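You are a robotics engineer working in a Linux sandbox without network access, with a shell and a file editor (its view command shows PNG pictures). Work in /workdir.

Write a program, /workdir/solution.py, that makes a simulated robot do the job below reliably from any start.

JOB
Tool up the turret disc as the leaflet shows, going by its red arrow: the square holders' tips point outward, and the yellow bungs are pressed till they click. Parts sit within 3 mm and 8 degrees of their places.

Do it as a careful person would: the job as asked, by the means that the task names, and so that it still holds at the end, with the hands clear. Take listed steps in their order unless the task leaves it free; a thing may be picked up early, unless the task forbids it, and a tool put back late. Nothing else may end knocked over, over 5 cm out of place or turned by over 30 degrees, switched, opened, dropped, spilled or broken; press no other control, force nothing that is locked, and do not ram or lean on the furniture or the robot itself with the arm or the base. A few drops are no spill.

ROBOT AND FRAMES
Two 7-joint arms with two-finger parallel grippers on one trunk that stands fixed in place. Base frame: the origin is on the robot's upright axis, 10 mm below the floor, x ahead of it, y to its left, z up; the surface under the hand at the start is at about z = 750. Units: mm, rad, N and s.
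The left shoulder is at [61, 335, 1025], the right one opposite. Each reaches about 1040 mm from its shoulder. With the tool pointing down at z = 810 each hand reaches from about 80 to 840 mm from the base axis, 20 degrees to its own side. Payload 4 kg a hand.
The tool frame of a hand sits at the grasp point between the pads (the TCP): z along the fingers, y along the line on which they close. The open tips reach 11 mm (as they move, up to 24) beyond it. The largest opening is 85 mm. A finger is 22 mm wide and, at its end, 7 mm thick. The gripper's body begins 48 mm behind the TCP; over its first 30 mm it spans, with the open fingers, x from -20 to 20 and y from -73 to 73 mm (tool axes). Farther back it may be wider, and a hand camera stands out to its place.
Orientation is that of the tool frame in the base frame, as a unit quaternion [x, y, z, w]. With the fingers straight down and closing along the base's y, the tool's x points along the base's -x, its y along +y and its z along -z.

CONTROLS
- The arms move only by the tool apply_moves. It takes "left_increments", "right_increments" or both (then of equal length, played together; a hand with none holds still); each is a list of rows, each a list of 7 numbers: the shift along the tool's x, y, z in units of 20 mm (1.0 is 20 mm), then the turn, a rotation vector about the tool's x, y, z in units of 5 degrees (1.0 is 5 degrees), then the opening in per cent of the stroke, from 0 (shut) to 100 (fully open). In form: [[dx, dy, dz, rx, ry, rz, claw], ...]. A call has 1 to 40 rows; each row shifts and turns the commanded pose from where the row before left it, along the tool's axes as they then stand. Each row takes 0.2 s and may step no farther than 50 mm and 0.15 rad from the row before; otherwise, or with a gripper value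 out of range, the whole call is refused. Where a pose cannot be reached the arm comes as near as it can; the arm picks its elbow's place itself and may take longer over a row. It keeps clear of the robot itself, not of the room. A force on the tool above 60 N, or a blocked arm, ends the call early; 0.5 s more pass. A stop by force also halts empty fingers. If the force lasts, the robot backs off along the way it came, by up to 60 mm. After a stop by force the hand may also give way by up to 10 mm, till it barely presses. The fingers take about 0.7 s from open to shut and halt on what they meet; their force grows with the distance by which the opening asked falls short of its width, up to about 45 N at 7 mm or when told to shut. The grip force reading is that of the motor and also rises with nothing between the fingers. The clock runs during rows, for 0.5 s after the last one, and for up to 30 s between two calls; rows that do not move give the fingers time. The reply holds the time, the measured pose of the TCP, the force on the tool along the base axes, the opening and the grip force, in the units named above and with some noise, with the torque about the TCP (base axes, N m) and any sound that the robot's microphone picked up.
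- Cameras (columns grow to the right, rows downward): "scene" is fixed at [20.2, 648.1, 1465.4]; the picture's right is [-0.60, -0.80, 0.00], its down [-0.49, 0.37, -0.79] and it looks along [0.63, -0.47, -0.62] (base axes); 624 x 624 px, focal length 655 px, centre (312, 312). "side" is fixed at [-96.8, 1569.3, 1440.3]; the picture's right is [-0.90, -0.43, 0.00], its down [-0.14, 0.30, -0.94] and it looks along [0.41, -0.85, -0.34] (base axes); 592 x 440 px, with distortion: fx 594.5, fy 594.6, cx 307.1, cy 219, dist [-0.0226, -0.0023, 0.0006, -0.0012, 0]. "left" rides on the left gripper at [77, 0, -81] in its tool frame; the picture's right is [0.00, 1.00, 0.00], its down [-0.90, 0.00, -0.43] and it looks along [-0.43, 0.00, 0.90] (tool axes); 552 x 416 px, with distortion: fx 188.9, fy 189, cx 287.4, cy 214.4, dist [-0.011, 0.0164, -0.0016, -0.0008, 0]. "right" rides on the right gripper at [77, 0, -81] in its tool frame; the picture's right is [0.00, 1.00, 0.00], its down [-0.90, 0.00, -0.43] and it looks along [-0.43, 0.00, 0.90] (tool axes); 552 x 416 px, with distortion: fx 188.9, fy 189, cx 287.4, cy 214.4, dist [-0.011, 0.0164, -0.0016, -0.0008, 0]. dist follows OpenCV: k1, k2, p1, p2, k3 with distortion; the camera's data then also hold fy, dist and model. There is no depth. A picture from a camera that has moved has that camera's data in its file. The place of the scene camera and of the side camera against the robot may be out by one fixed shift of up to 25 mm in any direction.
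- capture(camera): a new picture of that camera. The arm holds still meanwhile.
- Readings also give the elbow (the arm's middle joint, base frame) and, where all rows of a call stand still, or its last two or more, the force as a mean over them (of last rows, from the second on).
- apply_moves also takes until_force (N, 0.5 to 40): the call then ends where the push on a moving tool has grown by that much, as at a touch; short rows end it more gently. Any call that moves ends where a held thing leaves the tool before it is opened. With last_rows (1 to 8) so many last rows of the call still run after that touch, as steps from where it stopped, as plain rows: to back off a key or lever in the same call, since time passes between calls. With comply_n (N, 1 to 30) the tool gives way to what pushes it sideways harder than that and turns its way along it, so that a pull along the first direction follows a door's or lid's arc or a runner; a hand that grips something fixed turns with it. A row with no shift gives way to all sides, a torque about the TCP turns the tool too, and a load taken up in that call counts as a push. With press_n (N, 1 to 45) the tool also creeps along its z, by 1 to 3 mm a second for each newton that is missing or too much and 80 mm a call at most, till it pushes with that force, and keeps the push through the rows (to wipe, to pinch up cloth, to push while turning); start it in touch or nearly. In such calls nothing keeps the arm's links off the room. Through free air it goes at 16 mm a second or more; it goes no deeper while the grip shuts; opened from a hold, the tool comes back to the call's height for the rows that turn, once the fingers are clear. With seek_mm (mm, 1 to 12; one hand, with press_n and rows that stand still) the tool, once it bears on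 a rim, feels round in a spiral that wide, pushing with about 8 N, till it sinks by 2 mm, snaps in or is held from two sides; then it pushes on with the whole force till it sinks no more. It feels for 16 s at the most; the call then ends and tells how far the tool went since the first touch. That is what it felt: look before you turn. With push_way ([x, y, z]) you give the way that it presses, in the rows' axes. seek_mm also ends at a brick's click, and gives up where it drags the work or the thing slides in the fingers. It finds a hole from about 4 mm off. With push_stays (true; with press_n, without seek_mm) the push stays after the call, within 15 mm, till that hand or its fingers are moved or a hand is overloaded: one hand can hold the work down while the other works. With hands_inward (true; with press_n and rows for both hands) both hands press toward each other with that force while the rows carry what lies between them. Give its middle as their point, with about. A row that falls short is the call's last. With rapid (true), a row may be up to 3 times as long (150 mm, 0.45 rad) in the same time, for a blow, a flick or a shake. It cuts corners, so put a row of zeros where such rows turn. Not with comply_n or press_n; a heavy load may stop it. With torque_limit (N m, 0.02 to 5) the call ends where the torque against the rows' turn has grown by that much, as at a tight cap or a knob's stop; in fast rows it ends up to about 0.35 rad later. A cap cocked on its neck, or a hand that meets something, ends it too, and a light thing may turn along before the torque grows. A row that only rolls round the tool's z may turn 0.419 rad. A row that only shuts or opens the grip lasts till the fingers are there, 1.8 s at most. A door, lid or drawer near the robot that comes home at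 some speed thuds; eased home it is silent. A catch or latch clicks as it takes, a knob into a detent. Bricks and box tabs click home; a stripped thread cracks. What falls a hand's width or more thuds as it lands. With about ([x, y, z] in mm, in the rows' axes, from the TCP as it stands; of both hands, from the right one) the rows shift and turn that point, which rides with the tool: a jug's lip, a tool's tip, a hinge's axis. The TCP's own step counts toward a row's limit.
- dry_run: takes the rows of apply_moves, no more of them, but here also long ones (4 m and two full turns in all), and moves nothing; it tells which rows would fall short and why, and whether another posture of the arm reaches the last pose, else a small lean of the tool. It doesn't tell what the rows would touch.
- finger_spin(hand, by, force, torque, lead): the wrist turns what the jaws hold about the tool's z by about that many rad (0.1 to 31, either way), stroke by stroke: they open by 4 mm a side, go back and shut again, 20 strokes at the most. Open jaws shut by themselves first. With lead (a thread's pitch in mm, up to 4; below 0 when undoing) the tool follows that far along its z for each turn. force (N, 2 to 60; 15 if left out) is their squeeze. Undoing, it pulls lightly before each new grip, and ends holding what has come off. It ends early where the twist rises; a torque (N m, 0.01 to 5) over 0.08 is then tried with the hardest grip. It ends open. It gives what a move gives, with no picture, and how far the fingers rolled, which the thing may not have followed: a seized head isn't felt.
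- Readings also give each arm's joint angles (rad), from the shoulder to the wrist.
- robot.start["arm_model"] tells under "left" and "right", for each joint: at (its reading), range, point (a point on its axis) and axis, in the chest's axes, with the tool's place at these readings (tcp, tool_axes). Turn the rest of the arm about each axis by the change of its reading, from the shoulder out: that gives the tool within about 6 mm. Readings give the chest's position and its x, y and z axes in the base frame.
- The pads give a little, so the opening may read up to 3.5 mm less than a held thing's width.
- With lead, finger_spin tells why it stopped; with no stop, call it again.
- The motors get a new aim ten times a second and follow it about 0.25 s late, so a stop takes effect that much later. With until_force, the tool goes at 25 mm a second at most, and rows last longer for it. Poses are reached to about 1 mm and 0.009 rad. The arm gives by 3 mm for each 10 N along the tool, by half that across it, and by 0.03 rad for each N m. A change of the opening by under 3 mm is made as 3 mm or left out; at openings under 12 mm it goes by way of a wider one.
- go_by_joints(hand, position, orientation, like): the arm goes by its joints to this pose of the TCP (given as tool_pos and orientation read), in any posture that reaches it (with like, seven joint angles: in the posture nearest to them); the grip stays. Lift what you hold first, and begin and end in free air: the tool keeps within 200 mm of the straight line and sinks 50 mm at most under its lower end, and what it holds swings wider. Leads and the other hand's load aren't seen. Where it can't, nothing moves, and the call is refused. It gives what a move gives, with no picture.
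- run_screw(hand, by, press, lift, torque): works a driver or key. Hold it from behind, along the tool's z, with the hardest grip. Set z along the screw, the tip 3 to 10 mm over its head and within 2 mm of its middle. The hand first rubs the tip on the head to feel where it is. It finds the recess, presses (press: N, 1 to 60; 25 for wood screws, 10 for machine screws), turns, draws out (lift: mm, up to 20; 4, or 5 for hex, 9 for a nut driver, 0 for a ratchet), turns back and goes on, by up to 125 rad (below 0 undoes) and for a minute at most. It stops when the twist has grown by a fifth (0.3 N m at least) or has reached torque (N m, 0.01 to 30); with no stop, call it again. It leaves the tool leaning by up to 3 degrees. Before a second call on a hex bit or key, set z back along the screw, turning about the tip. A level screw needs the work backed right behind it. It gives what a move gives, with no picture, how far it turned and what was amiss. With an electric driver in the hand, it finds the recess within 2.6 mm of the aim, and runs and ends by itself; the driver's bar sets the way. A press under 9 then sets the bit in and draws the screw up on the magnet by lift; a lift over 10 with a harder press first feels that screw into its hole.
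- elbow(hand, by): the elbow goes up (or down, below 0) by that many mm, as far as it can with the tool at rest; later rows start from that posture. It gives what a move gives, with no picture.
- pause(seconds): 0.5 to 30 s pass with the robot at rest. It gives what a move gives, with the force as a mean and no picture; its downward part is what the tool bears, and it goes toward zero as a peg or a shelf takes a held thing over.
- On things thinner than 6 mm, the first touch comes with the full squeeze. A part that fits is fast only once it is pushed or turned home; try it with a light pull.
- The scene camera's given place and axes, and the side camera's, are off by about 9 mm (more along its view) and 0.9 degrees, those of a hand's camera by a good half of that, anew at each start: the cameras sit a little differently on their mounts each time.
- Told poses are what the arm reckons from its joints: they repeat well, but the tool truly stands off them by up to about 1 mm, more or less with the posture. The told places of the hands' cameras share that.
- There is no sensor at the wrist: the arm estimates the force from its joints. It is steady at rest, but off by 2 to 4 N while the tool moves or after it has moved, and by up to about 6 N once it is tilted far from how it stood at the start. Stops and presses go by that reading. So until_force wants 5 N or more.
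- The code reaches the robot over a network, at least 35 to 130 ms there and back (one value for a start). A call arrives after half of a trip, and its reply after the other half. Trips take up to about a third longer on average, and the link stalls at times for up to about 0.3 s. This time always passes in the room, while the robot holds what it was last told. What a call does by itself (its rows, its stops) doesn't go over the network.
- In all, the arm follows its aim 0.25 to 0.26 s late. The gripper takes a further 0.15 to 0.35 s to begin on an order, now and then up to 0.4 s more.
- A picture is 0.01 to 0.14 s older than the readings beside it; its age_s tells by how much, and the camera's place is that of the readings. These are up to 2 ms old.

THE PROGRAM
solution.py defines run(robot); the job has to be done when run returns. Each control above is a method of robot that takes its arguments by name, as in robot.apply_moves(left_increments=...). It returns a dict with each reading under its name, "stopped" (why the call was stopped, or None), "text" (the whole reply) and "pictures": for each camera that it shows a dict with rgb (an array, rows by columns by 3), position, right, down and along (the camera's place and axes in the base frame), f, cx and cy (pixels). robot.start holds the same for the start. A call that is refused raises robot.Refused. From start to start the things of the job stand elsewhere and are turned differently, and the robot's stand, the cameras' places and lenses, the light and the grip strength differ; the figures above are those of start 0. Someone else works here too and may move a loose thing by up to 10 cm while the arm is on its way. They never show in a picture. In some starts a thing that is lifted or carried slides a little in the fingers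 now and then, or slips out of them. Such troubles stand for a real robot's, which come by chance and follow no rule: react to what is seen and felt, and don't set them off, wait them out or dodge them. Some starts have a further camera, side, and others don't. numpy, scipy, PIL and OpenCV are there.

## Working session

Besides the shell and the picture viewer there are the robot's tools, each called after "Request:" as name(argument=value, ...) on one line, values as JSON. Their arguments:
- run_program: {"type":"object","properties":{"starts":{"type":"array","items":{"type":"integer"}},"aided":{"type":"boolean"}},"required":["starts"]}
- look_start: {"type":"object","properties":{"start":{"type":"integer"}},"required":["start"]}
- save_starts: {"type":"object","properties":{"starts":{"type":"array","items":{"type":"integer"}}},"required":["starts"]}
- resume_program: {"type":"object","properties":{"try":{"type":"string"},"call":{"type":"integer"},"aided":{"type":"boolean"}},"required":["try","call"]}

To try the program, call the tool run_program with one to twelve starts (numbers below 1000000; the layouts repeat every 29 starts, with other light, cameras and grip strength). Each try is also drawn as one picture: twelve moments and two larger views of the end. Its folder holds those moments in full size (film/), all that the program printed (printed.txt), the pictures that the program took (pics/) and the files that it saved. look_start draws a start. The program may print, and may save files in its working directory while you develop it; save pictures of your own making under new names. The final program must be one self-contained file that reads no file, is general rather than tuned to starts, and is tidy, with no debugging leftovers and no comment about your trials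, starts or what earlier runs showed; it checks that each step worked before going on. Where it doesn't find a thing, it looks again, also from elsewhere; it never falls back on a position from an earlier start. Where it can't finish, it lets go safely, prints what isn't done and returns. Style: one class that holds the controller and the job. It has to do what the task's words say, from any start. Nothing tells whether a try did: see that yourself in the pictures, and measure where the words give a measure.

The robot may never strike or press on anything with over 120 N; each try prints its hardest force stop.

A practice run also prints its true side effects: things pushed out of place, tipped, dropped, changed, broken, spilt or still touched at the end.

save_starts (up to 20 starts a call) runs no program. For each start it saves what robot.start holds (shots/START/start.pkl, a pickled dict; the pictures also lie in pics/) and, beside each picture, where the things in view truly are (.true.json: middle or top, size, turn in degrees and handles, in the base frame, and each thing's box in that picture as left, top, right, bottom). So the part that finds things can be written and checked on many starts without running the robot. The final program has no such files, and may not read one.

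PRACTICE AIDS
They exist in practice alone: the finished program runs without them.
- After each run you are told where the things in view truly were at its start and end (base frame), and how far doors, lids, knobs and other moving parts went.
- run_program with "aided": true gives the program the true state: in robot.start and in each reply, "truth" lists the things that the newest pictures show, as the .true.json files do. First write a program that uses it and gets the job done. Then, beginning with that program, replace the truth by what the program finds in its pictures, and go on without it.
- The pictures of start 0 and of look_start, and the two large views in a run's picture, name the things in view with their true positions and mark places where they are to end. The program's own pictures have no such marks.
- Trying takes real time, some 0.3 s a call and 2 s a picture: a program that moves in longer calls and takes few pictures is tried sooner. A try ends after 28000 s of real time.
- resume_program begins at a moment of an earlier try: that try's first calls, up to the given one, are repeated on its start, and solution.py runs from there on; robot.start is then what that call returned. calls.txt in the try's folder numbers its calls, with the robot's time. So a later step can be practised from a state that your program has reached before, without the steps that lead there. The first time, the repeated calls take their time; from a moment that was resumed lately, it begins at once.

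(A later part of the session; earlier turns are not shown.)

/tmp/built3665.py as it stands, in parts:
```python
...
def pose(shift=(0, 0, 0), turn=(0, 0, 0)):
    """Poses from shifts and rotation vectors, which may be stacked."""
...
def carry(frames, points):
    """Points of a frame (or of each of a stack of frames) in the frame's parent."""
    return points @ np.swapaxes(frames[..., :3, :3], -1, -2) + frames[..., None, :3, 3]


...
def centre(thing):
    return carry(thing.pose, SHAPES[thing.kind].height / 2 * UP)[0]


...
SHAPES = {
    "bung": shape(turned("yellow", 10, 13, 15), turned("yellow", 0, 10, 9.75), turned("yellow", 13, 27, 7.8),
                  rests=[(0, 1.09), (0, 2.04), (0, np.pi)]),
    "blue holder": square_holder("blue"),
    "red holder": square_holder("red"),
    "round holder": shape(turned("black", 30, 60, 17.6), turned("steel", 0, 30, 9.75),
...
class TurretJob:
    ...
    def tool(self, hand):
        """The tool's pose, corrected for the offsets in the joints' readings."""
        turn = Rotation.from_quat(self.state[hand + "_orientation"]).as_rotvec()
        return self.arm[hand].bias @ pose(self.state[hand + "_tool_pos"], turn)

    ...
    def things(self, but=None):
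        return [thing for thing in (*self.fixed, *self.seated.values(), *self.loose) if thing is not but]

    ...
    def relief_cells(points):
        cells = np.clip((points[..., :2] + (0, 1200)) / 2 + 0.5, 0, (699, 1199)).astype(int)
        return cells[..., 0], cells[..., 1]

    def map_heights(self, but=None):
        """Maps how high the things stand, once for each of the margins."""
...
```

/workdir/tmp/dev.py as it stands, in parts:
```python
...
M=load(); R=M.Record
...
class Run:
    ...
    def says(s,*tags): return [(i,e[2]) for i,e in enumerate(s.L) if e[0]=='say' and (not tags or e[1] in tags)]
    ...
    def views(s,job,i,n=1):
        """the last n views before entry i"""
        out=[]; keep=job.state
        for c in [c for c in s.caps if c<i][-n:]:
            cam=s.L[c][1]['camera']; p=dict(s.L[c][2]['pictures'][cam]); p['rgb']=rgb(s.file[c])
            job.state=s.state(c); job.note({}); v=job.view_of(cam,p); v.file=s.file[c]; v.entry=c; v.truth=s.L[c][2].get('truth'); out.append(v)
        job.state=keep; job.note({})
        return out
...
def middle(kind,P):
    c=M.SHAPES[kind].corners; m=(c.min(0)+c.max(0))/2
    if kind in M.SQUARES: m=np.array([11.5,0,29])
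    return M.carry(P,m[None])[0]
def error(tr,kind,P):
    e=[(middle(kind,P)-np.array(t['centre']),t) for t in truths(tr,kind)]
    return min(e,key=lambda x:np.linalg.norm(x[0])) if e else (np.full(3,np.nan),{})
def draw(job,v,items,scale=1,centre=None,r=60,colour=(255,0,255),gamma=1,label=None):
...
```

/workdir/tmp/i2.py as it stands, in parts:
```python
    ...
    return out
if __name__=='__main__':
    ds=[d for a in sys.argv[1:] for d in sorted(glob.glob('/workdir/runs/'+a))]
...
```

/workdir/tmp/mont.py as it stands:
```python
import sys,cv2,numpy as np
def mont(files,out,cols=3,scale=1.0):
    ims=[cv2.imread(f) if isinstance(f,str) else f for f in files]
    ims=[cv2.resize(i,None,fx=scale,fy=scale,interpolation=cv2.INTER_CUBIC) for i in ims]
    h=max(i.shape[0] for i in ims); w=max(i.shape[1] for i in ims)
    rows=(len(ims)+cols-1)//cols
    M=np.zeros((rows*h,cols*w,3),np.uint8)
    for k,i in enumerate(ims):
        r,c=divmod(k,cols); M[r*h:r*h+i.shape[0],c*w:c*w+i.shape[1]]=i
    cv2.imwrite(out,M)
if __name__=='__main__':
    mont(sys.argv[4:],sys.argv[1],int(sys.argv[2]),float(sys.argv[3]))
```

Request:
run_program(starts=[8,15,18,21,22], aided=true)

```text
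start 8: the program ran to its end; ended at 857 s after 346 calls; force stops 0; side effects: none; picture: runs/019_start8/film.png
truly, at the start (base frame, mm): roughing holder middle [635.0, 311.0, 763.0], turned 94.0 degrees; finishing holder middle [573.0, 101.0, 771.0], turned 148.0 degrees; round holder middle [778.0, 246.0, 764.0], turned 63.0 degrees; reducing sleeve middle [777.0, -137.0, 751.0], turned -155.0 degrees; coated drill middle [620.0, -343.0, 789.0], turned -114.0 degrees; round holder middle [710.0, 113.0, 764.0], turned -147.0 degrees; reducing sleeve middle [546.0, -266.0, 751.0], turned -163.0 degrees; countersink middle [511.0, -125.0, 771.0], turned 166.0 degrees; round holder middle [815.0, -52.0, 772.0], turned -88.0 degrees; reducing sleeve middle [696.0, -292.0, 751.0], turned 0.0 degrees; reamer middle [576.0, -444.0, 794.0], turned -114.0 degrees; station bung middle [493.0, -206.0, 748.0], turned -1.0 degrees; station bung middle [623.0, -238.0, 748.0], turned 127.0 degrees; station bung middle [446.0, -338.0, 748.0], turned 147.0 degrees; drill block middle [598.0, -393.0, 749.0], turned -114.0 degrees; short nylon block middle [601.0, 125.0, 753.0], turned -122.0 degrees
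truly, at the end (base frame, mm): roughing holder middle [572.0, -69.0, 799.0], turned 167.0 degrees; finishing holder middle [750.0, -111.0, 799.0], turned -16.0 degrees; round holder middle [679.0, -12.0, 800.0], turned 87.0 degrees; reducing sleeve middle [777.0, -137.0, 751.0], turned -155.0 degrees; coated drill middle [594.0, -132.0, 854.0], turned -102.0 degrees; round holder middle [594.0, -132.0, 800.0], turned 166.0 degrees; reducing sleeve middle [704.0, -157.0, 823.0], turned -155.0 degrees; countersink middle [704.0, -158.0, 841.0], turned 148.0 degrees; round holder middle [704.0, -158.0, 800.0], turned -64.0 degrees; reducing sleeve middle [594.0, -132.0, 823.0], turned 14.0 degrees; reamer middle [576.0, -444.0, 794.0], turned -114.0 degrees; station bung middle [643.0, -168.0, 804.0], turned 64.0 degrees; station bung middle [729.0, -48.0, 804.0], turned 100.0 degrees; station bung middle [620.0, -21.0, 805.0], turned 174.0 degrees; drill block middle [598.0, -394.0, 749.0], turned -114.0 degrees
!lost t=323 c143 kind=round holder width=0.000 z=63.75
!seek t=578 c240 kind=round holder off=-3.8 4.9 28.2 clicked=False stop=: the held thing left the tool; the comman
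!lost t=580 c241 kind=round holder width=0.000 z=72.85
!noplan t=782 c319 kind=sleeve parts=1
!end t=857 c346 missing=[('sleeve', 7), ('reamer', 7)]

start 15: the program ran to its end; ended at 752 s after 338 calls; force stops 0; side effects: none; picture: runs/019_start15/film.png
truly, at the start (base frame, mm): roughing holder middle [617.0, -233.0, 767.0], turned -83.0 degrees; finishing holder middle [469.0, -372.0, 767.0], turned -2.0 degrees; round holder middle [746.0, -364.0, 768.0], turned 33.0 degrees; reducing sleeve middle [554.0, -666.0, 755.0], turned 52.0 degrees; coated drill middle [290.0, -710.0, 793.0], turned -138.0 degrees; round holder middle [677.0, -592.0, 776.0], turned -150.0 degrees; reducing sleeve middle [321.0, -630.0, 755.0], turned -106.0 degrees; countersink middle [355.0, -459.0, 775.0], turned 39.0 degrees; round holder middle [607.0, -480.0, 768.0], turned -161.0 degrees; reducing sleeve middle [418.0, -721.0, 755.0], turned -63.0 degrees; reamer middle [208.0, -784.0, 798.0], turned -138.0 degrees; station bung middle [211.0, -528.0, 752.0], turned -1.0 degrees; station bung middle [214.0, -628.0, 752.0], turned -122.0 degrees; station bung middle [119.0, -589.0, 752.0], turned 160.0 degrees; drill block middle [249.0, -747.0, 753.0], turned -138.0 degrees; turret leaflet middle [557.0, -896.0, 871.0], turned -151.0 degrees
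truly, at the end (base frame, mm): roughing holder middle [397.0, -491.0, 803.0], turned 123.0 degrees; finishing holder middle [498.0, -644.0, 803.0], turned -56.0 degrees; round holder middle [514.0, -523.0, 804.0], turned 4.0 degrees; reducing sleeve middle [431.0, -646.0, 827.0], turned 39.0 degrees; coated drill middle [369.0, -551.0, 858.0], turned -125.0 degrees; round holder middle [432.0, -646.0, 804.0], turned -132.0 degrees; reducing sleeve middle [320.0, -653.0, 751.0], turned -152.0 degrees; countersink middle [431.0, -646.0, 845.0], turned 25.0 degrees; round holder middle [370.0, -551.0, 804.0], turned -122.0 degrees; reducing sleeve middle [370.0, -551.0, 827.0], turned -35.0 degrees; reamer middle [208.0, -784.0, 798.0], turned -138.0 degrees; station bung middle [464.0, -489.0, 808.0], turned 137.0 degrees; station bung middle [381.0, -611.0, 808.0], turned -108.0 degrees; station bung middle [526.0, -583.0, 808.0], turned -126.0 degrees; drill block middle [249.0, -747.0, 753.0], turned -138.0 degrees; long nylon block middle [677.0, -592.0, 757.0], turned -150.0 degrees
!lost t=399 c190 kind=sleeve width=0.000 z=59.05
!noplan t=509 c238 kind=sleeve parts=1
!lost t=594 c268 kind=countersink width=0.000 z=39.25
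!end t=752 c338 missing=[('sleeve', 7), ('reamer', 7)]

start 18: the program ran to its end; ended at 636 s after 279 calls; force stops 0; side effects: none; picture: runs/019_start18/film.png
truly, at the start (base frame, mm): roughing holder middle [632.0, 322.0, 769.0], turned -174.0 degrees; finishing holder middle [650.0, 145.0, 777.0], turned -179.0 degrees; round holder middle [643.0, 418.0, 770.0], turned -55.0 degrees; reducing sleeve middle [563.0, -154.0, 757.0], turned 67.0 degrees; coated drill middle [668.0, -194.0, 794.0], turned -93.0 degrees; round holder middle [766.0, 215.0, 770.0], turned 134.0 degrees; reducing sleeve middle [555.0, -23.0, 757.0], turned 39.0 degrees; countersink middle [758.0, -197.0, 777.0], turned 82.0 degrees; round holder middle [845.0, 184.0, 778.0], turned -122.0 degrees; reducing sleeve middle [480.0, -347.0, 757.0], turned 63.0 degrees; reamer middle [661.0, -304.0, 800.0], turned -93.0 degrees; station bung middle [450.0, -125.0, 753.0], turned 89.0 degrees; station bung middle [512.0, -108.0, 753.0], turned -59.0 degrees; station bung middle [543.0, -244.0, 753.0], turned 119.0 degrees; drill block middle [664.0, -249.0, 755.0], turned -93.0 degrees; short nylon block middle [661.0, 180.0, 759.0], turned -89.0 degrees
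truly, at the end (base frame, mm): roughing holder middle [599.0, 11.0, 805.0], turned 166.0 degrees; finishing holder middle [775.0, -34.0, 805.0], turned -14.0 degrees; round holder middle [618.0, -52.0, 806.0], turned -117.0 degrees; reducing sleeve middle [619.0, -52.0, 829.0], turned 80.0 degrees; coated drill middle [619.0, -52.0, 859.0], turned -81.0 degrees; round holder middle [707.0, 188.0, 757.0], turned -8.0 degrees; reducing sleeve middle [555.0, -23.0, 757.0], turned 39.0 degrees; countersink middle [728.0, -80.0, 847.0], turned 89.0 degrees; round holder middle [728.0, -80.0, 806.0], turned -92.0 degrees; reducing sleeve middle [728.0, -80.0, 829.0], turned 75.0 degrees; reamer middle [661.0, -304.0, 800.0], turned -93.0 degrees; station bung middle [667.0, -89.0, 810.0], turned 137.0 degrees; station bung middle [756.0, 29.0, 809.0], turned -42.0 degrees; station bung middle [646.0, 57.0, 809.0], turned 105.0 degrees
!lost t=412 c186 kind=round holder width=0.000 z=71.86
!noplan t=492 c224 kind=round holder parts=1
!end t=636 c279 missing=[('round holder', 7), ('sleeve', 7), ('reamer', 7)]

start 21: the program ran to its end; ended at 1117 s after 465 calls; force stops 0; side effects: none; picture: runs/019_start21/film.png
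truly, at the start (base frame, mm): roughing holder middle [586.0, 162.0, 772.0], turned 176.0 degrees; finishing holder middle [534.0, 243.0, 764.0], turned 126.0 degrees; round holder middle [628.0, 251.0, 765.0], turned -94.0 degrees; reducing sleeve middle [547.0, -186.0, 752.0], turned -172.0 degrees; coated drill middle [697.0, -257.0, 790.0], turned -116.0 degrees; round holder middle [664.0, 178.0, 765.0], turned -89.0 degrees; reducing sleeve middle [610.0, -438.0, 752.0], turned -120.0 degrees; countersink middle [791.0, -261.0, 772.0], turned 174.0 degrees; round holder middle [784.0, 38.0, 765.0], turned -87.0 degrees; reducing sleeve middle [775.0, -193.0, 752.0], turned -7.0 degrees; reamer middle [649.0, -356.0, 795.0], turned -116.0 degrees; station bung middle [495.0, -231.0, 749.0], turned -73.0 degrees; station bung middle [557.0, -261.0, 749.0], turned -6.0 degrees; station bung middle [585.0, -520.0, 749.0], turned -117.0 degrees; drill block middle [673.0, -307.0, 750.0], turned -116.0 degrees; short nylon block middle [595.0, 126.0, 754.0], turned -94.0 degrees
truly, at the end (base frame, mm): roughing holder middle [587.0, -71.0, 800.0], turned -178.0 degrees; finishing holder middle [770.0, -65.0, 800.0], turned 2.0 degrees; round holder middle [624.0, -127.0, 801.0], turned -128.0 degrees; reducing sleeve middle [624.0, -127.0, 824.0], turned -170.0 degrees; coated drill middle [624.0, -126.0, 855.0], turned -101.0 degrees; round holder middle [737.0, -123.0, 801.0], turned -53.0 degrees; reducing sleeve middle [737.0, -123.0, 824.0], turned -98.0 degrees; countersink middle [737.0, -123.0, 842.0], turned -169.0 degrees; round holder middle [676.0, 12.0, 801.0], turned -89.0 degrees; reducing sleeve middle [676.0, 12.0, 824.0], turned 43.0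 degrees; reamer middle [676.0, 12.0, 860.0], turned -79.0 degrees; station bung middle [733.0, -9.0, 806.0], turned -99.0 degrees; station bung middle [744.0, -185.0, 750.0], turned 105.0 degrees; station bung middle [681.0, -148.0, 805.0], turned 13.0 degrees
!seek t=309 c130 kind=bung off=3.8 5.9 27.9 clicked=False stop=
!seek t=331 c134 kind=bung off=-1.7 4.1 29.4 clicked=False stop=
!seek t=450 c185 kind=bung off=2.6 3.6 33.8 clicked=False stop=
!seek t=458 c189 kind=bung off=9.7 -8.2 21.1 clicked=False stop=): it sank and bears again, or is held fro
!noplan t=777 c314 kind=bung parts=1
!seek t=856 c340 kind=red holder off=3.4 0.1 15.2 clicked=False stop=: it sank and bears again, or is held from
!end t=1117 c465 missing=[('bung', 8)]

start 22: the program ran to its end; ended at 1665 s after 699 calls; force stops 0; side effects: none; picture: runs/019_start22/film.png
truly, at the start (base frame, mm): roughing holder middle [342.0, 462.0, 760.0], turned 148.0 degrees; finishing holder middle [396.0, 366.0, 760.0], turned 8.0 degrees; round holder middle [481.0, 709.0, 761.0], turned 180.0 degrees; reducing sleeve middle [419.0, 254.0, 748.0], turned 28.0 degrees; coated drill middle [610.0, 76.0, 785.0], turned -76.0 degrees; round holder middle [537.0, 521.0, 761.0], turned 86.0 degrees; reducing sleeve middle [813.0, 94.0, 748.0], turned 43.0 degrees; countersink middle [425.0, 139.0, 768.0], turned 62.0 degrees; round holder middle [623.0, 519.0, 769.0], turned -83.0 degrees; reducing sleeve middle [695.0, 218.0, 748.0], turned 59.0 degrees; reamer middle [636.0, -31.0, 791.0], turned -76.0 degrees; station bung middle [432.0, 20.0, 744.0], turned -18.0 degrees; station bung middle [466.0, -62.0, 744.0], turned 110.0 degrees; station bung middle [537.0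, -108.0, 744.0], turned -25.0 degrees; short nylon block middle [436.0, 499.0, 750.0], turned -77.0 degrees; long nylon block middle [615.0, 588.0, 750.0], turned -83.0 degrees
truly, at the end (base frame, mm): roughing holder middle [495.0, 257.0, 796.0], turned -167.0 degrees; finishing holder middle [674.0, 298.0, 796.0], turned 13.0 degrees; round holder middle [459.0, 725.0, 749.0], turned 135.0 degrees; reducing sleeve middle [542.0, 209.0, 820.0], turned 26.0 degrees; coated drill middle [542.0, 209.0, 850.0], turned -72.0 degrees; round holder middle [652.0, 235.0, 797.0], turned -24.0 degrees; reducing sleeve middle [813.0, 94.0, 748.0], turned 43.0 degrees; countersink middle [652.0, 235.0, 838.0], turned 95.0 degrees; round holder middle [542.0, 209.0, 797.0], turned -141.0 degrees; reducing sleeve middle [652.0, 235.0, 820.0], turned 84.0 degrees; reamer middle [636.0, -31.0, 791.0], turned -76.0 degrees; station bung middle [602.0, 199.0, 800.0], turned -56.0 degrees; station bung middle [627.0, 345.0, 800.0], turned -146.0 degrees; station bung middle [517.0, 319.0, 801.0], turned 4.0 degrees; short nylon block middle [430.0, 498.0, 750.0], turned -70.0 degrees; long nylon block middle [615.0, 589.0, 750.0], turned -83.0 degrees
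!lost t=277 c129 kind=red holder width=0.000 z=48.06
!lost t=418 c191 kind=round holder width=0.000 z=71.28
!lost t=656 c271 kind=round holder width=0.000 z=84.33
!seek t=1655 c694 kind=countersink off=0.9 0.2 -0.6 clicked=False stop=: it sank and bears again, or is held from
!end t=1665 c699 missing=[('round holder', 7), ('sleeve', 7), ('reamer', 7)]
```

```bash
cd /workdir && cut -c1-170 runs/019_start21/notes.txt | sed -n '4,62p'
```

```text
plan t=135 c63 kind=bung station=3 hand=right cost=0.81 tilts=0.0 0.0 7.5 7.5
sight t=159 c65 kind=bung score=0.85 match=0.79 shift=-0.2 -0.2
grip t=164 c68 width=15.60 want=15.60
wide t=171 c71 kind=bung old=0.39 new=0.47
hold t=171 c71 kind=bung score=0.63 match=0.47 shift=-7.3 3.0 turn=0.73
taker t=171 c71 kind=station score=0.76 match=0.76 shift=0.1 -0.1
in t=175 c73 off=0.7 -0.8 8.2 clicked=False
press t=188 c79 off=-0.5 -0.3 6.4 clicked=False force=0.1 1.7 44.2 stop=
seated t=194 c82 kind=bung score=0.37 match=0.30 shift=-0.0 -0.0 3.4 home=False
survey t=231 c109 views=13 fixed=5 loose=14 wanted=1
inspect t=266 c118 views=4 loose=1 kind=bung score=0.89 match=0.63 merit=1.52 tilt=0.000
plan t=266 c118 kind=bung station=3 hand=right cost=0.81 tilts=0.0 0.0 7.5 7.5
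sight t=276 c120 kind=bung score=0.85 match=0.69 shift=-0.3 -0.5
grip t=281 c123 width=16.00 want=15.60
hold t=286 c126 kind=bung score=0.080 match=0.44 shift=0.0 0.4 turn=0.000
taker t=286 c126 kind=station score=-0.066 match=0.31 shift=0.1 -0.1
in t=290 c128 off=2.3 1.0 31.9 clicked=False
!seek t=309 c130 kind=bung off=3.8 5.9 27.9 clicked=False stop=
in t=312 c132 off=2.6 6.5 27.7 clicked=False
!seek t=331 c134 kind=bung off=-1.7 4.1 29.4 clicked=False stop=
seated t=336 c137 kind=bung score=0.55 match=0.37 shift=-0.0 -0.0 0.1 home=False
survey t=372 c164 views=13 fixed=5 loose=14 wanted=1
inspect t=407 c173 views=4 loose=1 kind=bung score=0.88 match=0.59 merit=1.47 tilt=2.55
plan t=407 c173 kind=bung station=3 hand=right cost=0.91 tilts=0.0 0.0 0.0 0.0
sight t=417 c175 kind=bung score=0.26 match=0.59 shift=-0.0 0.2
grip t=422 c178 width=15.60 want=15.60
hold t=427 c181 kind=bung score=0.28 match=0.33 shift=-0.0 -1.1 turn=-0.000
taker t=427 c181 kind=station score=0.069 match=0.25 shift=0.2 -0.0
in t=431 c183 off=6.8 1.9 30.5 clicked=False
!seek t=450 c185 kind=bung off=2.6 3.6 33.8 clicked=False stop=
in t=453 c187 off=8.7 -4.4 28.6 clicked=False
!seek t=458 c189 kind=bung off=9.7 -8.2 21.1 clicked=False stop=): it sank and bears again, or is held fro
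seated t=462 c192 kind=bung score=0.25 match=0.21 shift=-0.0 0.0 1.2 home=False
survey t=497 c219 views=13 fixed=5 loose=14 wanted=3
inspect t=535 c229 views=4 loose=1 kind=bung score=0.70 match=0.62 merit=1.26 tilt=117.13
inspect t=568 c239 views=4 loose=1 kind=bung score=0.48 match=0.43 merit=0.90 tilt=0.000
inspect t=604 c248 views=4 loose=1 kind=bung score=0.51 match=0.44 merit=0.95 tilt=180.00
plan t=604 c248 kind=bung station=3 hand=right cost=1.06 tilts=0.0 0.0 0.0 0.0
sight t=613 c250 kind=bung score=0.69 match=0.54 shift=0.5 0.2
grip t=618 c253 width=16.00 want=15.60
hold t=622 c256 kind=bung score=0.48 match=0.42 shift=-0.1 -1.6 turn=-0.000
taker t=622 c256 kind=station score=0.61 match=0.46 shift=0.1 -0.1
in t=626 c258 off=-0.4 1.5 6.9 clicked=False
press t=637 c263 off=0.9 -1.2 -5.6 clicked=True force=4.0 -0.2 37.2 stop=
seated t=642 c266 kind=bung score=0.60 match=0.81 shift=-0.0 -0.0 0.0 home=True
plan t=642 c266 kind=bung station=None hand=right cost=6.55 tilts=117.1 62.5 27.1 27.5
sight t=646 c268 kind=bung score=0.82 match=0.77 shift=0.4 -0.0
grip t=652 c271 width=15.60 want=15.60
hold t=659 c274 kind=bung score=0.48 match=0.58 shift=-0.1 1.0 turn=0.001
down t=663 c276 off=-0.4 -0.0 1.0
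inspect t=693 c286 views=4 loose=1 kind=bung score=0.93 match=0.52 merit=1.45 tilt=62.45
plan t=693 c286 kind=bung station=None hand=right cost=7.12 tilts=180.0 116.9 45.0 18.1
wide t=713 c289 kind=bung old=0.000 new=0.12
sight t=713 c289 kind=bung score=0.013 match=0.12 shift=4.5 -8.7
inspect t=733 c297 views=4 loose=1 kind=bung score=0.74 match=0.79 merit=1.54 tilt=60.49
plan t=733 c297 kind=bung station=6 hand=right cost=2.25 tilts=62.5 0.0 10.0 52.5
sight t=744 c299 kind=bung score=0.75 match=0.47 shift=0.1 -0.2
grip t=749 c302 width=15.60 want=15.60
hold t=761 c306 kind=bung score=0.69 match=0.65 shift=0.1 -0.4 turn=0.002
```

```bash
cd /workdir && cut -c1-150 runs/019_start22/notes.txt | awk '/lost t=418/{f=1} f' | head -75; cat tmp/s2.py tmp/v3.py tmp/t1.py
```

```text
!lost t=418 c191 kind=round holder width=0.000 z=71.28
survey t=463 c219 views=13 fixed=5 loose=9 wanted=1
inspect t=489 c228 views=4 loose=1 kind=round holder score=0.49 match=0.85 merit=0.64 tilt=0.000
inspect t=523 c237 views=4 loose=1 kind=round holder score=0.56 match=0.66 merit=1.22 tilt=80.21
plan t=523 c237 kind=round holder station=2 hand=left cost=0.36 tilts=0.0 0.0 0.0 0.0
sight t=557 c239 kind=round holder score=0.58 match=0.66 shift=1.0 -0.0
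grip t=563 c242 width=36.00 want=35.20
hold t=569 c245 kind=round holder score=0.41 match=0.70 shift=0.0 -0.9 turn=-0.000
taker t=569 c245 kind=station score=0.81 match=0.86 shift=0.1 -0.0
in t=575 c247 off=0.4 -0.4 -0.4 clicked=False
seated t=580 c250 kind=round holder score=0.40 match=0.68 shift=0.1 0.0 -1.1 home=True
plan t=580 c250 kind=round holder station=4 hand=left cost=0.38 tilts=0.0 0.0 0.0 0.0
sight t=612 c252 kind=round holder score=0.53 match=0.75 shift=0.4 0.2
grip t=617 c255 width=35.50 want=35.20
hold t=624 c258 kind=round holder score=0.36 match=0.66 shift=0.0 0.2 turn=-0.000
taker t=624 c258 kind=station score=0.82 match=0.84 shift=0.2 -0.0
in t=629 c260 off=0.3 -0.5 0.2 clicked=False
seated t=634 c263 kind=round holder score=0.37 match=0.72 shift=0.0 -0.0 -1.1 home=True
plan t=634 c263 kind=round holder station=7 hand=left cost=2.62 tilts=80.2 0.0 35.2 45.0
sight t=643 c266 kind=round holder score=0.37 match=0.69 shift=-0.4 -0.5
grip t=649 c269 width=35.50 want=35.20
!lost t=656 c271 kind=round holder width=0.000 z=84.33
survey t=700 c299 views=13 fixed=5 loose=7 wanted=1
inspect t=732 c309 views=4 loose=1 kind=round holder score=0.22 match=0.64 merit=0.85 tilt=90.00
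plan t=732 c309 kind=round holder station=None hand=left cost=9.58 tilts=90.0 90.0 0.0 0.0
sight t=749 c312 kind=round holder score=0.19 match=0.76 shift=0.1 -0.1
grip t=755 c315 width=19.20 want=19.50
hold t=763 c318 kind=round holder score=0.29 match=0.59 shift=-0.0 0.1 turn=0.001
down t=767 c320 off=0.4 0.3 0.3
inspect t=792 c330 views=4 loose=1 kind=round holder score=0.48 match=0.57 merit=1.05 tilt=90.00
plan t=792 c330 kind=round holder station=None hand=left cost=9.36 tilts=90.0 90.0 0.0 0.0
sight t=801 c332 kind=round holder score=0.58 match=0.82 shift=-0.5 0.0
grip t=807 c335 width=19.50 want=19.50
hold t=810 c338 kind=round holder score=0.29 match=0.65 shift=0.3 -0.1 turn=0.004
down t=814 c340 off=0.5 0.0 0.2
inspect t=844 c351 views=4 loose=1 kind=round holder score=0.47 match=0.50 merit=0.97 tilt=90.00
plan t=844 c351 kind=round holder station=None hand=left cost=9.36 tilts=90.0 90.0 0.0 0.0
sight t=854 c353 kind=round holder score=0.55 match=0.78 shift=-0.0 -0.4
grip t=860 c356 width=19.50 want=19.50
hold t=862 c359 kind=round holder score=0.31 match=0.57 shift=0.1 -0.1 turn=0.003
down t=866 c361 off=0.3 -0.4 0.6
inspect t=893 c371 views=4 loose=1 kind=round holder score=0.20 match=0.16 merit=0.37 tilt=90.00
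inspect t=931 c382 views=4 loose=1 kind=round holder score=0.064 match=0.14 merit=0.20 tilt=0.000
inspect t=957 c390 views=4 loose=1 kind=round holder score=0.066 match=0.20 merit=0.27 tilt=0.000
survey t=1006 c418 views=13 fixed=5 loose=7 wanted=1
inspect t=1038 c427 views=4 loose=1 kind=round holder score=0.55 match=0.59 merit=1.13 tilt=90.00
plan t=1038 c427 kind=round holder station=None hand=left cost=9.36 tilts=90.0 90.0 0.0 0.0
sight t=1047 c429 kind=round holder score=0.59 match=0.81 shift=-0.1 -0.1
grip t=1053 c432 width=19.50 want=19.50
hold t=1056 c435 kind=round holder score=0.29 match=0.59 shift=0.2 -0.2 turn=0.004
down t=1060 c437 off=0.9 1.0 0.4
inspect t=1088 c448 views=4 loose=1 kind=round holder score=0.49 match=0.56 merit=1.06 tilt=90.00
plan t=1088 c448 kind=round holder station=None hand=left cost=9.36 tilts=90.0 90.0 0.0 0.0
sight t=1098 c450 kind=round holder score=0.57 match=0.83 shift=-0.2 -0.2
grip t=1104 c453 width=19.50 want=19.50
hold t=1107 c456 kind=round holder score=0.30 match=0.56 shift=0.3 -0.7 turn=0.003
down t=1111 c458 off=0.4 0.6 0.2
inspect t=1138 c469 views=4 loose=1 kind=round holder score=0.22 match=0.13 merit=0.35 tilt=80.21
inspect t=1166 c478 views=4 loose=1 kind=round holder score=0.011 match=0.14 merit=0.15 tilt=0.000
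survey t=1212 c505 views=13 fixed=5 loose=7 wanted=1
inspect t=1244 c514 views=4 loose=1 kind=round holder score=0.52 match=0.47 merit=1.00 tilt=90.00
plan t=1244 c514 kind=round holder station=None hand=left cost=9.36 tilts=90.0 90.0 0.0 0.0
sight t=1255 c516 kind=round holder score=0.54 match=0.76 shift=0.4 -0.6
grip t=1262 c519 width=19.50 want=19.50
hold t=1264 c522 kind=round holder score=0.33 match=0.56 shift=0.1 -0.1 turn=0.002
down t=1268 c524 off=-0.1 0.5 0.4
inspect t=1295 c535 views=4 loose=1 kind=round holder score=0.46 match=0.50 merit=0.96 tilt=90.00
plan t=1295 c535 kind=round holder station=None hand=left cost=9.36 tilts=90.0 90.0 0.0 0.0
sight t=1307 c537 kind=round holder score=0.57 match=0.76 shift=0.4 -0.7
grip t=1313 c540 width=19.50 want=19.50
hold t=1316 c543 kind=round holder score=0.34 match=0.57 shift=-0.1 0.5 turn=0.004
down t=1320 c545 off=0.5 0.6 0.6
inspect t=1349 c557 views=4 loose=1 kind=round holder score=0.48 match=0.55 merit=1.03 tilt=90.00
plan t=1349 c557 kind=round holder station=None hand=left cost=9.36 tilts=90.0 90.0 0.0 0.0
sight t=1360 c559 kind=round holder score=0.57 match=0.70 shift=-0.3 0.0
from dev import *
# inspections against the truth
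for name in sys.argv[1:]:
  for d in sorted(glob.glob('/workdir/runs/'+name)):
    r=Run(d); out=[]; good=rej=0
    for n,(i,kw) in enumerate(r.says('inspect')):
        if not kw['loose']: out.append('%d noviews'%n); continue
        tr=[t for c in [c for c in r.caps if c<i][-kw['views']:] for t in truths(r.L[c][2].get('truth'))]
        th=kw['loose'][0]; e,t=error(tr,th.kind,th.pose); tilt=np.degrees(np.arccos(np.clip(th.pose[2,2],-1,1))); e=np.linalg.norm(e)
        e0=np.linalg.norm(error(tr,th.kind,kw['part'].pose)[0])
        ok=e<3.5 and abs(tilt-t.get('tilt',0))<10; acc=th.score+th.match>0.75
        if ok and acc: good+=1
        elif not acc and not e0<50: rej+=1
        else: out.append('%d %s %s %.2f+%.2f e=%.0f/%.0f tilt %.0f/%s'%(n,'ACC' if acc else 'rej',th.kind[:5],th.score,th.match,e,e0,tilt,t.get('tilt')))
    print(r.name,'good',good,'rejected',rej,'|','; '.join(out[:14]))
from dev import *
# views of inspections: run, index list
ims=[]
for a in sys.argv[1:]:
    name,n=a.split(':'); r=Run(name); i,kw=r.says('inspect')[int(n)]; job=r.job(i)
    th=(kw['loose'] or [kw['part']])[0]; vs=r.views(job,i,kw['views']) if kw['views'] else []
    row=[draw(job,v,[(th.kind,th.pose)],2,middle(th.kind,th.pose),95,gamma=0.8,label=a) for v in vs]
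    ims+=(row+[np.zeros((10,10,3),np.uint8)]*4)[:4]
mont(ims,'/workdir/tmp/a.png',4,1)
from dev import *
r=Run(sys.argv[1]); seen={}; last=''
for i,e in enumerate(r.L):
    if e[0]=='say': last=e[2]['line'][:60]
    elif isinstance(e[2],dict):
        for t in truths(e[2].get('truth'),sys.argv[2]):
            c=np.array(t['centre']); key=next((k for k in seen if np.abs(c-k[:3]).max()<3 and abs(k[3]-t.get('tilt',0))<4),None)
            if key is None: key=(*c,t.get('tilt',0)); seen[key]=[last,last,t['yaw']]
            seen[key][1]=last
for k,v in seen.items(): print(np.array(k),v[2],v[0],' ... ',v[1][:30])
```

```bash
cd /workdir && cat > tmp/p1.py <<'EOF'
from dev import *
# top view of the relief round a part at a say entry
def top(job,part,r=170,label=''):
    job.map_heights(); H=np.full((700,1200),job.bench,'f')
    pts=np.concatenate([M.carry(t.pose,M.SHAPES[t.kind].skin) for t in job.things()]); np.maximum.at(H,job.relief_cells(pts),pts[:,2])
    H=cv2.morphologyEx(H,cv2.MORPH_CLOSE,np.ones((3,3),np.uint8))
    im=cv2.applyColorMap(np.uint8(np.clip((H-job.bench)*2,0,255)),cv2.COLORMAP_VIRIDIS)
    im[job.relief_cells(M.carry(part.pose,M.SHAPES[part.kind].skin))]=(0,0,255)
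    x,y=job.relief_cells(M.centre(part)); im=cv2.warpAffine(im,np.float32([[1,0,r/2-y],[0,1,r/2-x]]),(r,r))[::-1,::-1]
    im=cv2.resize(im,None,fx=2,fy=2,interpolation=cv2.INTER_NEAREST); cv2.putText(im,label,(3,12),0,0.42,(255,255,255),1); return im
if __name__=='__main__':
    ims=[]
    for name in sys.argv[1:]:
      for d in sorted(glob.glob('/workdir/runs/'+name)):
        r=Run(d)
        for i,kw in r.says('!noplan'):
            job=r.job(i)
            for p in job.loose:
                if p.kind==kw['kind']: ims.append(top(job,p,label=r.name+' '+p.kind)); print(r.name,p.kind,M.centre(p),p.pose[:3,2],job.bench,p.sure)
    mont(ims,'/workdir/tmp/a.png',4,1)
EOF
python tmp/p1.py '019_*'; grep -n "plan\|aside" runs/019_start8/notes.txt | cut -c1-120 | head -12
```

```text
019_start15 sleeve [ 319.92 -652.23  750.9 ] [-0.06 -0.99  0.15] 738.384860717708 True
019_start18 round holder [706.23 188.55 758.47] [0.13 0.99 0.  ] 740.3680981159223 True
019_start21 bung [ 743.69 -185.35  749.04] [0.09 0.87 0.49] 733.4433178342771 True
019_start8 sleeve [ 777.06 -139.05  750.26] [0. 0. 1.] 733.1838959241068 True
4:plan t=129 c61 kind=bung station=3 hand=right cost=0.79 tilts=0.0 0.0 7.5 7.5
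11:plan t=174 c75 kind=bung station=6 hand=right cost=0.98 tilts=0.0 0.0 7.5 7.5
19:plan t=206 c91 kind=bung station=8 hand=right cost=0.81 tilts=0.0 0.0 0.0 0.0
27:plan t=239 c107 kind=blue holder station=5 hand=right cost=0.55 tilts=0.0 0.0 7.5 7.5
35:plan t=273 c121 kind=red holder station=1 hand=left cost=0.54 tilts=0.0 0.0 0.0 0.0
42:plan t=310 c136 kind=round holder station=2 hand=left cost=0.41 tilts=0.0 0.0 7.5 7.5
48:plan t=400 c179 kind=round holder station=2 hand=left cost=0.51 tilts=0.0 0.0 7.5 7.5
55:plan t=434 c193 kind=round holder station=4 hand=right cost=1.34 tilts=0.0 0.0 22.5 22.5
62:plan t=472 c207 kind=round holder station=7 hand=right cost=0.84 tilts=0.0 0.0 22.5 22.5
66:plan t=538 c228 kind=round holder station=7 hand=left cost=2.21 tilts=89.8 0.0 37.3 52.5
76:plan t=660 c279 kind=round holder station=7 hand=right cost=3.09 tilts=74.4 0.0 45.8 30.0
83:plan t=697 c293 kind=sleeve station=2 hand=right cost=1.14 tilts=0.0 0.0 0.0 0.0
```

View /workdir/tmp/a.png

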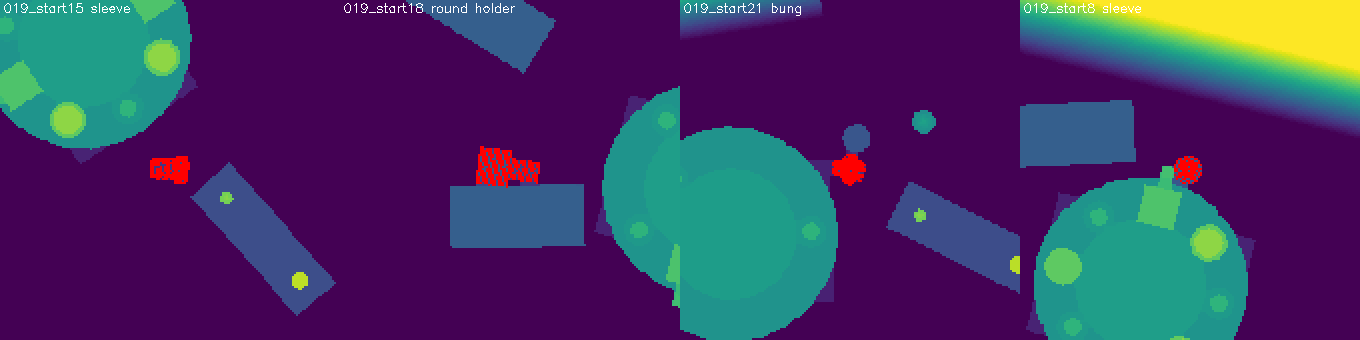

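```bash
cd /workdir && python tmp/t1.py 019_start21 bung | head -24 | cut -c1-150; cat > tmp/h1.py <<'EOF'
from dev import *
# hold views: run:index
ims=[]
for a in sys.argv[1:]:
    name,n=a.split(':'); r=Run(name); i,kw=r.says('hold')[int(n)]; job=r.job(i); v=r.views(job,i,1)[0]; k=kw['kind']
    P=v.tool@kw['new']; print(a,kw['line'],error(v.truth,k,P))
    c=middle(k,P)
    ims+=[draw(job,v,it,2.2,c,75,gamma=0.8,label=a) for it in ([],[(k,v.tool@kw['old'])],[(k,P)])]
mont(ims,'/workdir/tmp/a.png',3,1)
EOF
python tmp/h1.py 019_start21:0 019_start8:7 | cut -c1-420; sed -n 62,75p runs/019_start8/notes.txt | cut -c1-150
```

```text
[ 495. -231.  749.    0.] -73.0   ...  sight t=276 c120 kind=bung sco
[ 557. -261.  749.    0.] -6.0   ...  sight t=417 c175 kind=bung sco
[ 585. -520.  749.    0.] -117.0   ...  sight t=159 c65 kind=bung scor
[ 585. -520.  764.    0.] -117.0 grip t=164 c68 width=15.60 want=15.60  ...  grip t=164 c68 width=15.60 wan
[ 682. -149.  851.    0.] -10.0 grip t=164 c68 width=15.60 want=15.60  ...  grip t=422 c178 width=15.60 wa
[ 681. -146.  820.   42.] -7.0 taker t=171 c71 kind=station score=0.76 match=0.76 shift=0.1  ...  taker t=171 c71 kind=station s
[ 682. -147.  813.   42.] -7.0 taker t=171 c71 kind=station score=0.76 match=0.76 shift=0.1  ...  grip t=281 c123 width=16.00 wa
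[ 494. -230.  764.    0.] -72.0 grip t=281 c123 width=16.00 want=15.60  ...  grip t=281 c123 width=16.00 wa
[ 684. -147.  838.    7.] 3.0 taker t=286 c126 kind=station score=-0.066 match=0.31 shift=  ...  in t=290 c128 off=2.3 1.0 31.9
[ 681. -146.  812.   58.] -6.0 taker t=286 c126 kind=station score=-0.066 match=0.31 shift=  ...  in t=290 c128 off=2.3 1.0 31.9
[ 685. -142.  834.    9.] 0.0 in t=290 c128 off=2.3 1.0 31.9 clicked=False  ...  in t=312 c132 off=2.6 6.5 27.7
[ 681. -147.  812.   80.] -12.0 in t=290 c128 off=2.3 1.0 31.9 clicked=False  ...  in t=312 c132 off=2.6 6.5 27.7
[ 680. -143.  836.   10.] 5.0 in t=312 c132 off=2.6 6.5 27.7 clicked=False  ...  in t=312 c132 off=2.6 6.5 27.7
[ 680. -148.  813.   76.] 2.0 in t=312 c132 off=2.6 6.5 27.7 clicked=False  ...  in t=312 c132 off=2.6 6.5 27.7
[675. -98. 822. 117.] 26.0 !seek t=331 c134 kind=bung off=-1.7 4.1 29.4 clicked=False s  ...  sight t=646 c268 kind=bung sco
[ 682. -145.  810.   94.] -1.0 !seek t=331 c134 kind=bung off=-1.7 4.1 29.4 clicked=False s  ...  in t=431 c183 off=6.8 1.9 30.5
[ 556. -261.  792.    0.] -6.0 grip t=422 c178 width=15.60 want=15.60  ...  grip t=422 c178 width=15.60 wa
[ 682. -148.  839.    1.] 8.0 taker t=427 c181 kind=station score=0.069 match=0.25 shift=0  ...  taker t=427 c181 kind=station 
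[ 686. -147.  838.   16.] 6.0 taker t=427 c181 kind=station score=0.069 match=0.25 shift=0  ...  in t=431 c183 off=6.8 1.9 30.5
[ 683. -145.  842.   12.] 6.0 in t=431 c183 off=6.8 1.9 30.5 clicked=False  ...  in t=431 c183 off=6.8 1.9 30.5
[ 677. -143.  814.   86.] 12.0 in t=431 c183 off=6.8 1.9 30.5 clicked=False  ...  in t=431 c183 off=6.8 1.9 30.5
[ 689. -153.  837.    9.] 5.0 !seek t=450 c185 kind=bung off=2.6 3.6 33.8 clicked=False st  ...  !seek t=450 c185 kind=bung off
[ 681. -147.  812.   69.] 1.0 !seek t=450 c185 kind=bung off=2.6 3.6 33.8 clicked=False st  ...  !seek t=450 c185 kind=bung off
[ 692. -153.  836.   11.] 5.0 in t=453 c187 off=8.7 -4.4 28.6 clicked=False  ...  in t=453 c187 off=8.7 -4.4 28.
019_start21:0 hold t=171 c71 kind=bung score=0.63 match=0.47 shift=-7.3 3.0 turn=0.73 (array([ 0.77, -1.1 , -3.48]), {'name': 'station bung', 'centre': [682.0, -149.0, 851.0], 'size': [30.0, 30.0, 27.0], 'yaw': -10.0, 'tilt': 0, 'foot_top_z': [837.0, 864.0]})
019_start8:7 hold t=565 c237 kind=round holder score=-0.076 match=0.11 shift=0.0 -0.2 turn=-0.001 (array([ 1.23, 14.89,  2.75]), {'name': 'round holder', 'centre': [677.0, -26.0, 864.0], 'size': [36.0, 36.0, 60.0], 'yaw': 137.0, 'tilt': 7, 'foot_top_z': [831.0, 896.0]})
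plan t=472 c207 kind=round holder station=7 hand=right cost=0.84 tilts=0.0 0.0 22.5 22.5
sight t=475 c209 kind=round holder score=-0.038 match=0.035 shift=-0.1 0.0
inspect t=499 c217 views=4 loose=1 kind=round holder score=0.018 match=0.12 merit=0.13 tilt=0.000
inspect t=538 c228 views=4 loose=1 kind=round holder score=0.65 match=0.65 merit=1.28 tilt=89.82
plan t=538 c228 kind=round holder station=7 hand=left cost=2.21 tilts=89.8 0.0 37.3 52.5
sight t=552 c231 kind=round holder score=0.69 match=0.53 shift=0.4 -0.2
grip t=558 c234 width=36.10 want=35.20
hold t=565 c237 kind=round holder score=-0.076 match=0.11 shift=0.0 -0.2 turn=-0.001
taker t=565 c237 kind=station score=0.84 match=0.53 shift=0.0 -0.1
in t=569 c239 off=0.6 0.1 33.8 clicked=False
!seek t=578 c240 kind=round holder off=-3.8 4.9 28.2 clicked=False stop=: the held thing left the tool; the comman
!lost t=580 c241 kind=round holder width=0.000 z=72.85
survey t=625 c269 views=13 fixed=5 loose=7 wanted=1
inspect t=660 c279 views=4 loose=1 kind=round holder score=0.18 match=0.59 merit=0.77 tilt=74.44
```

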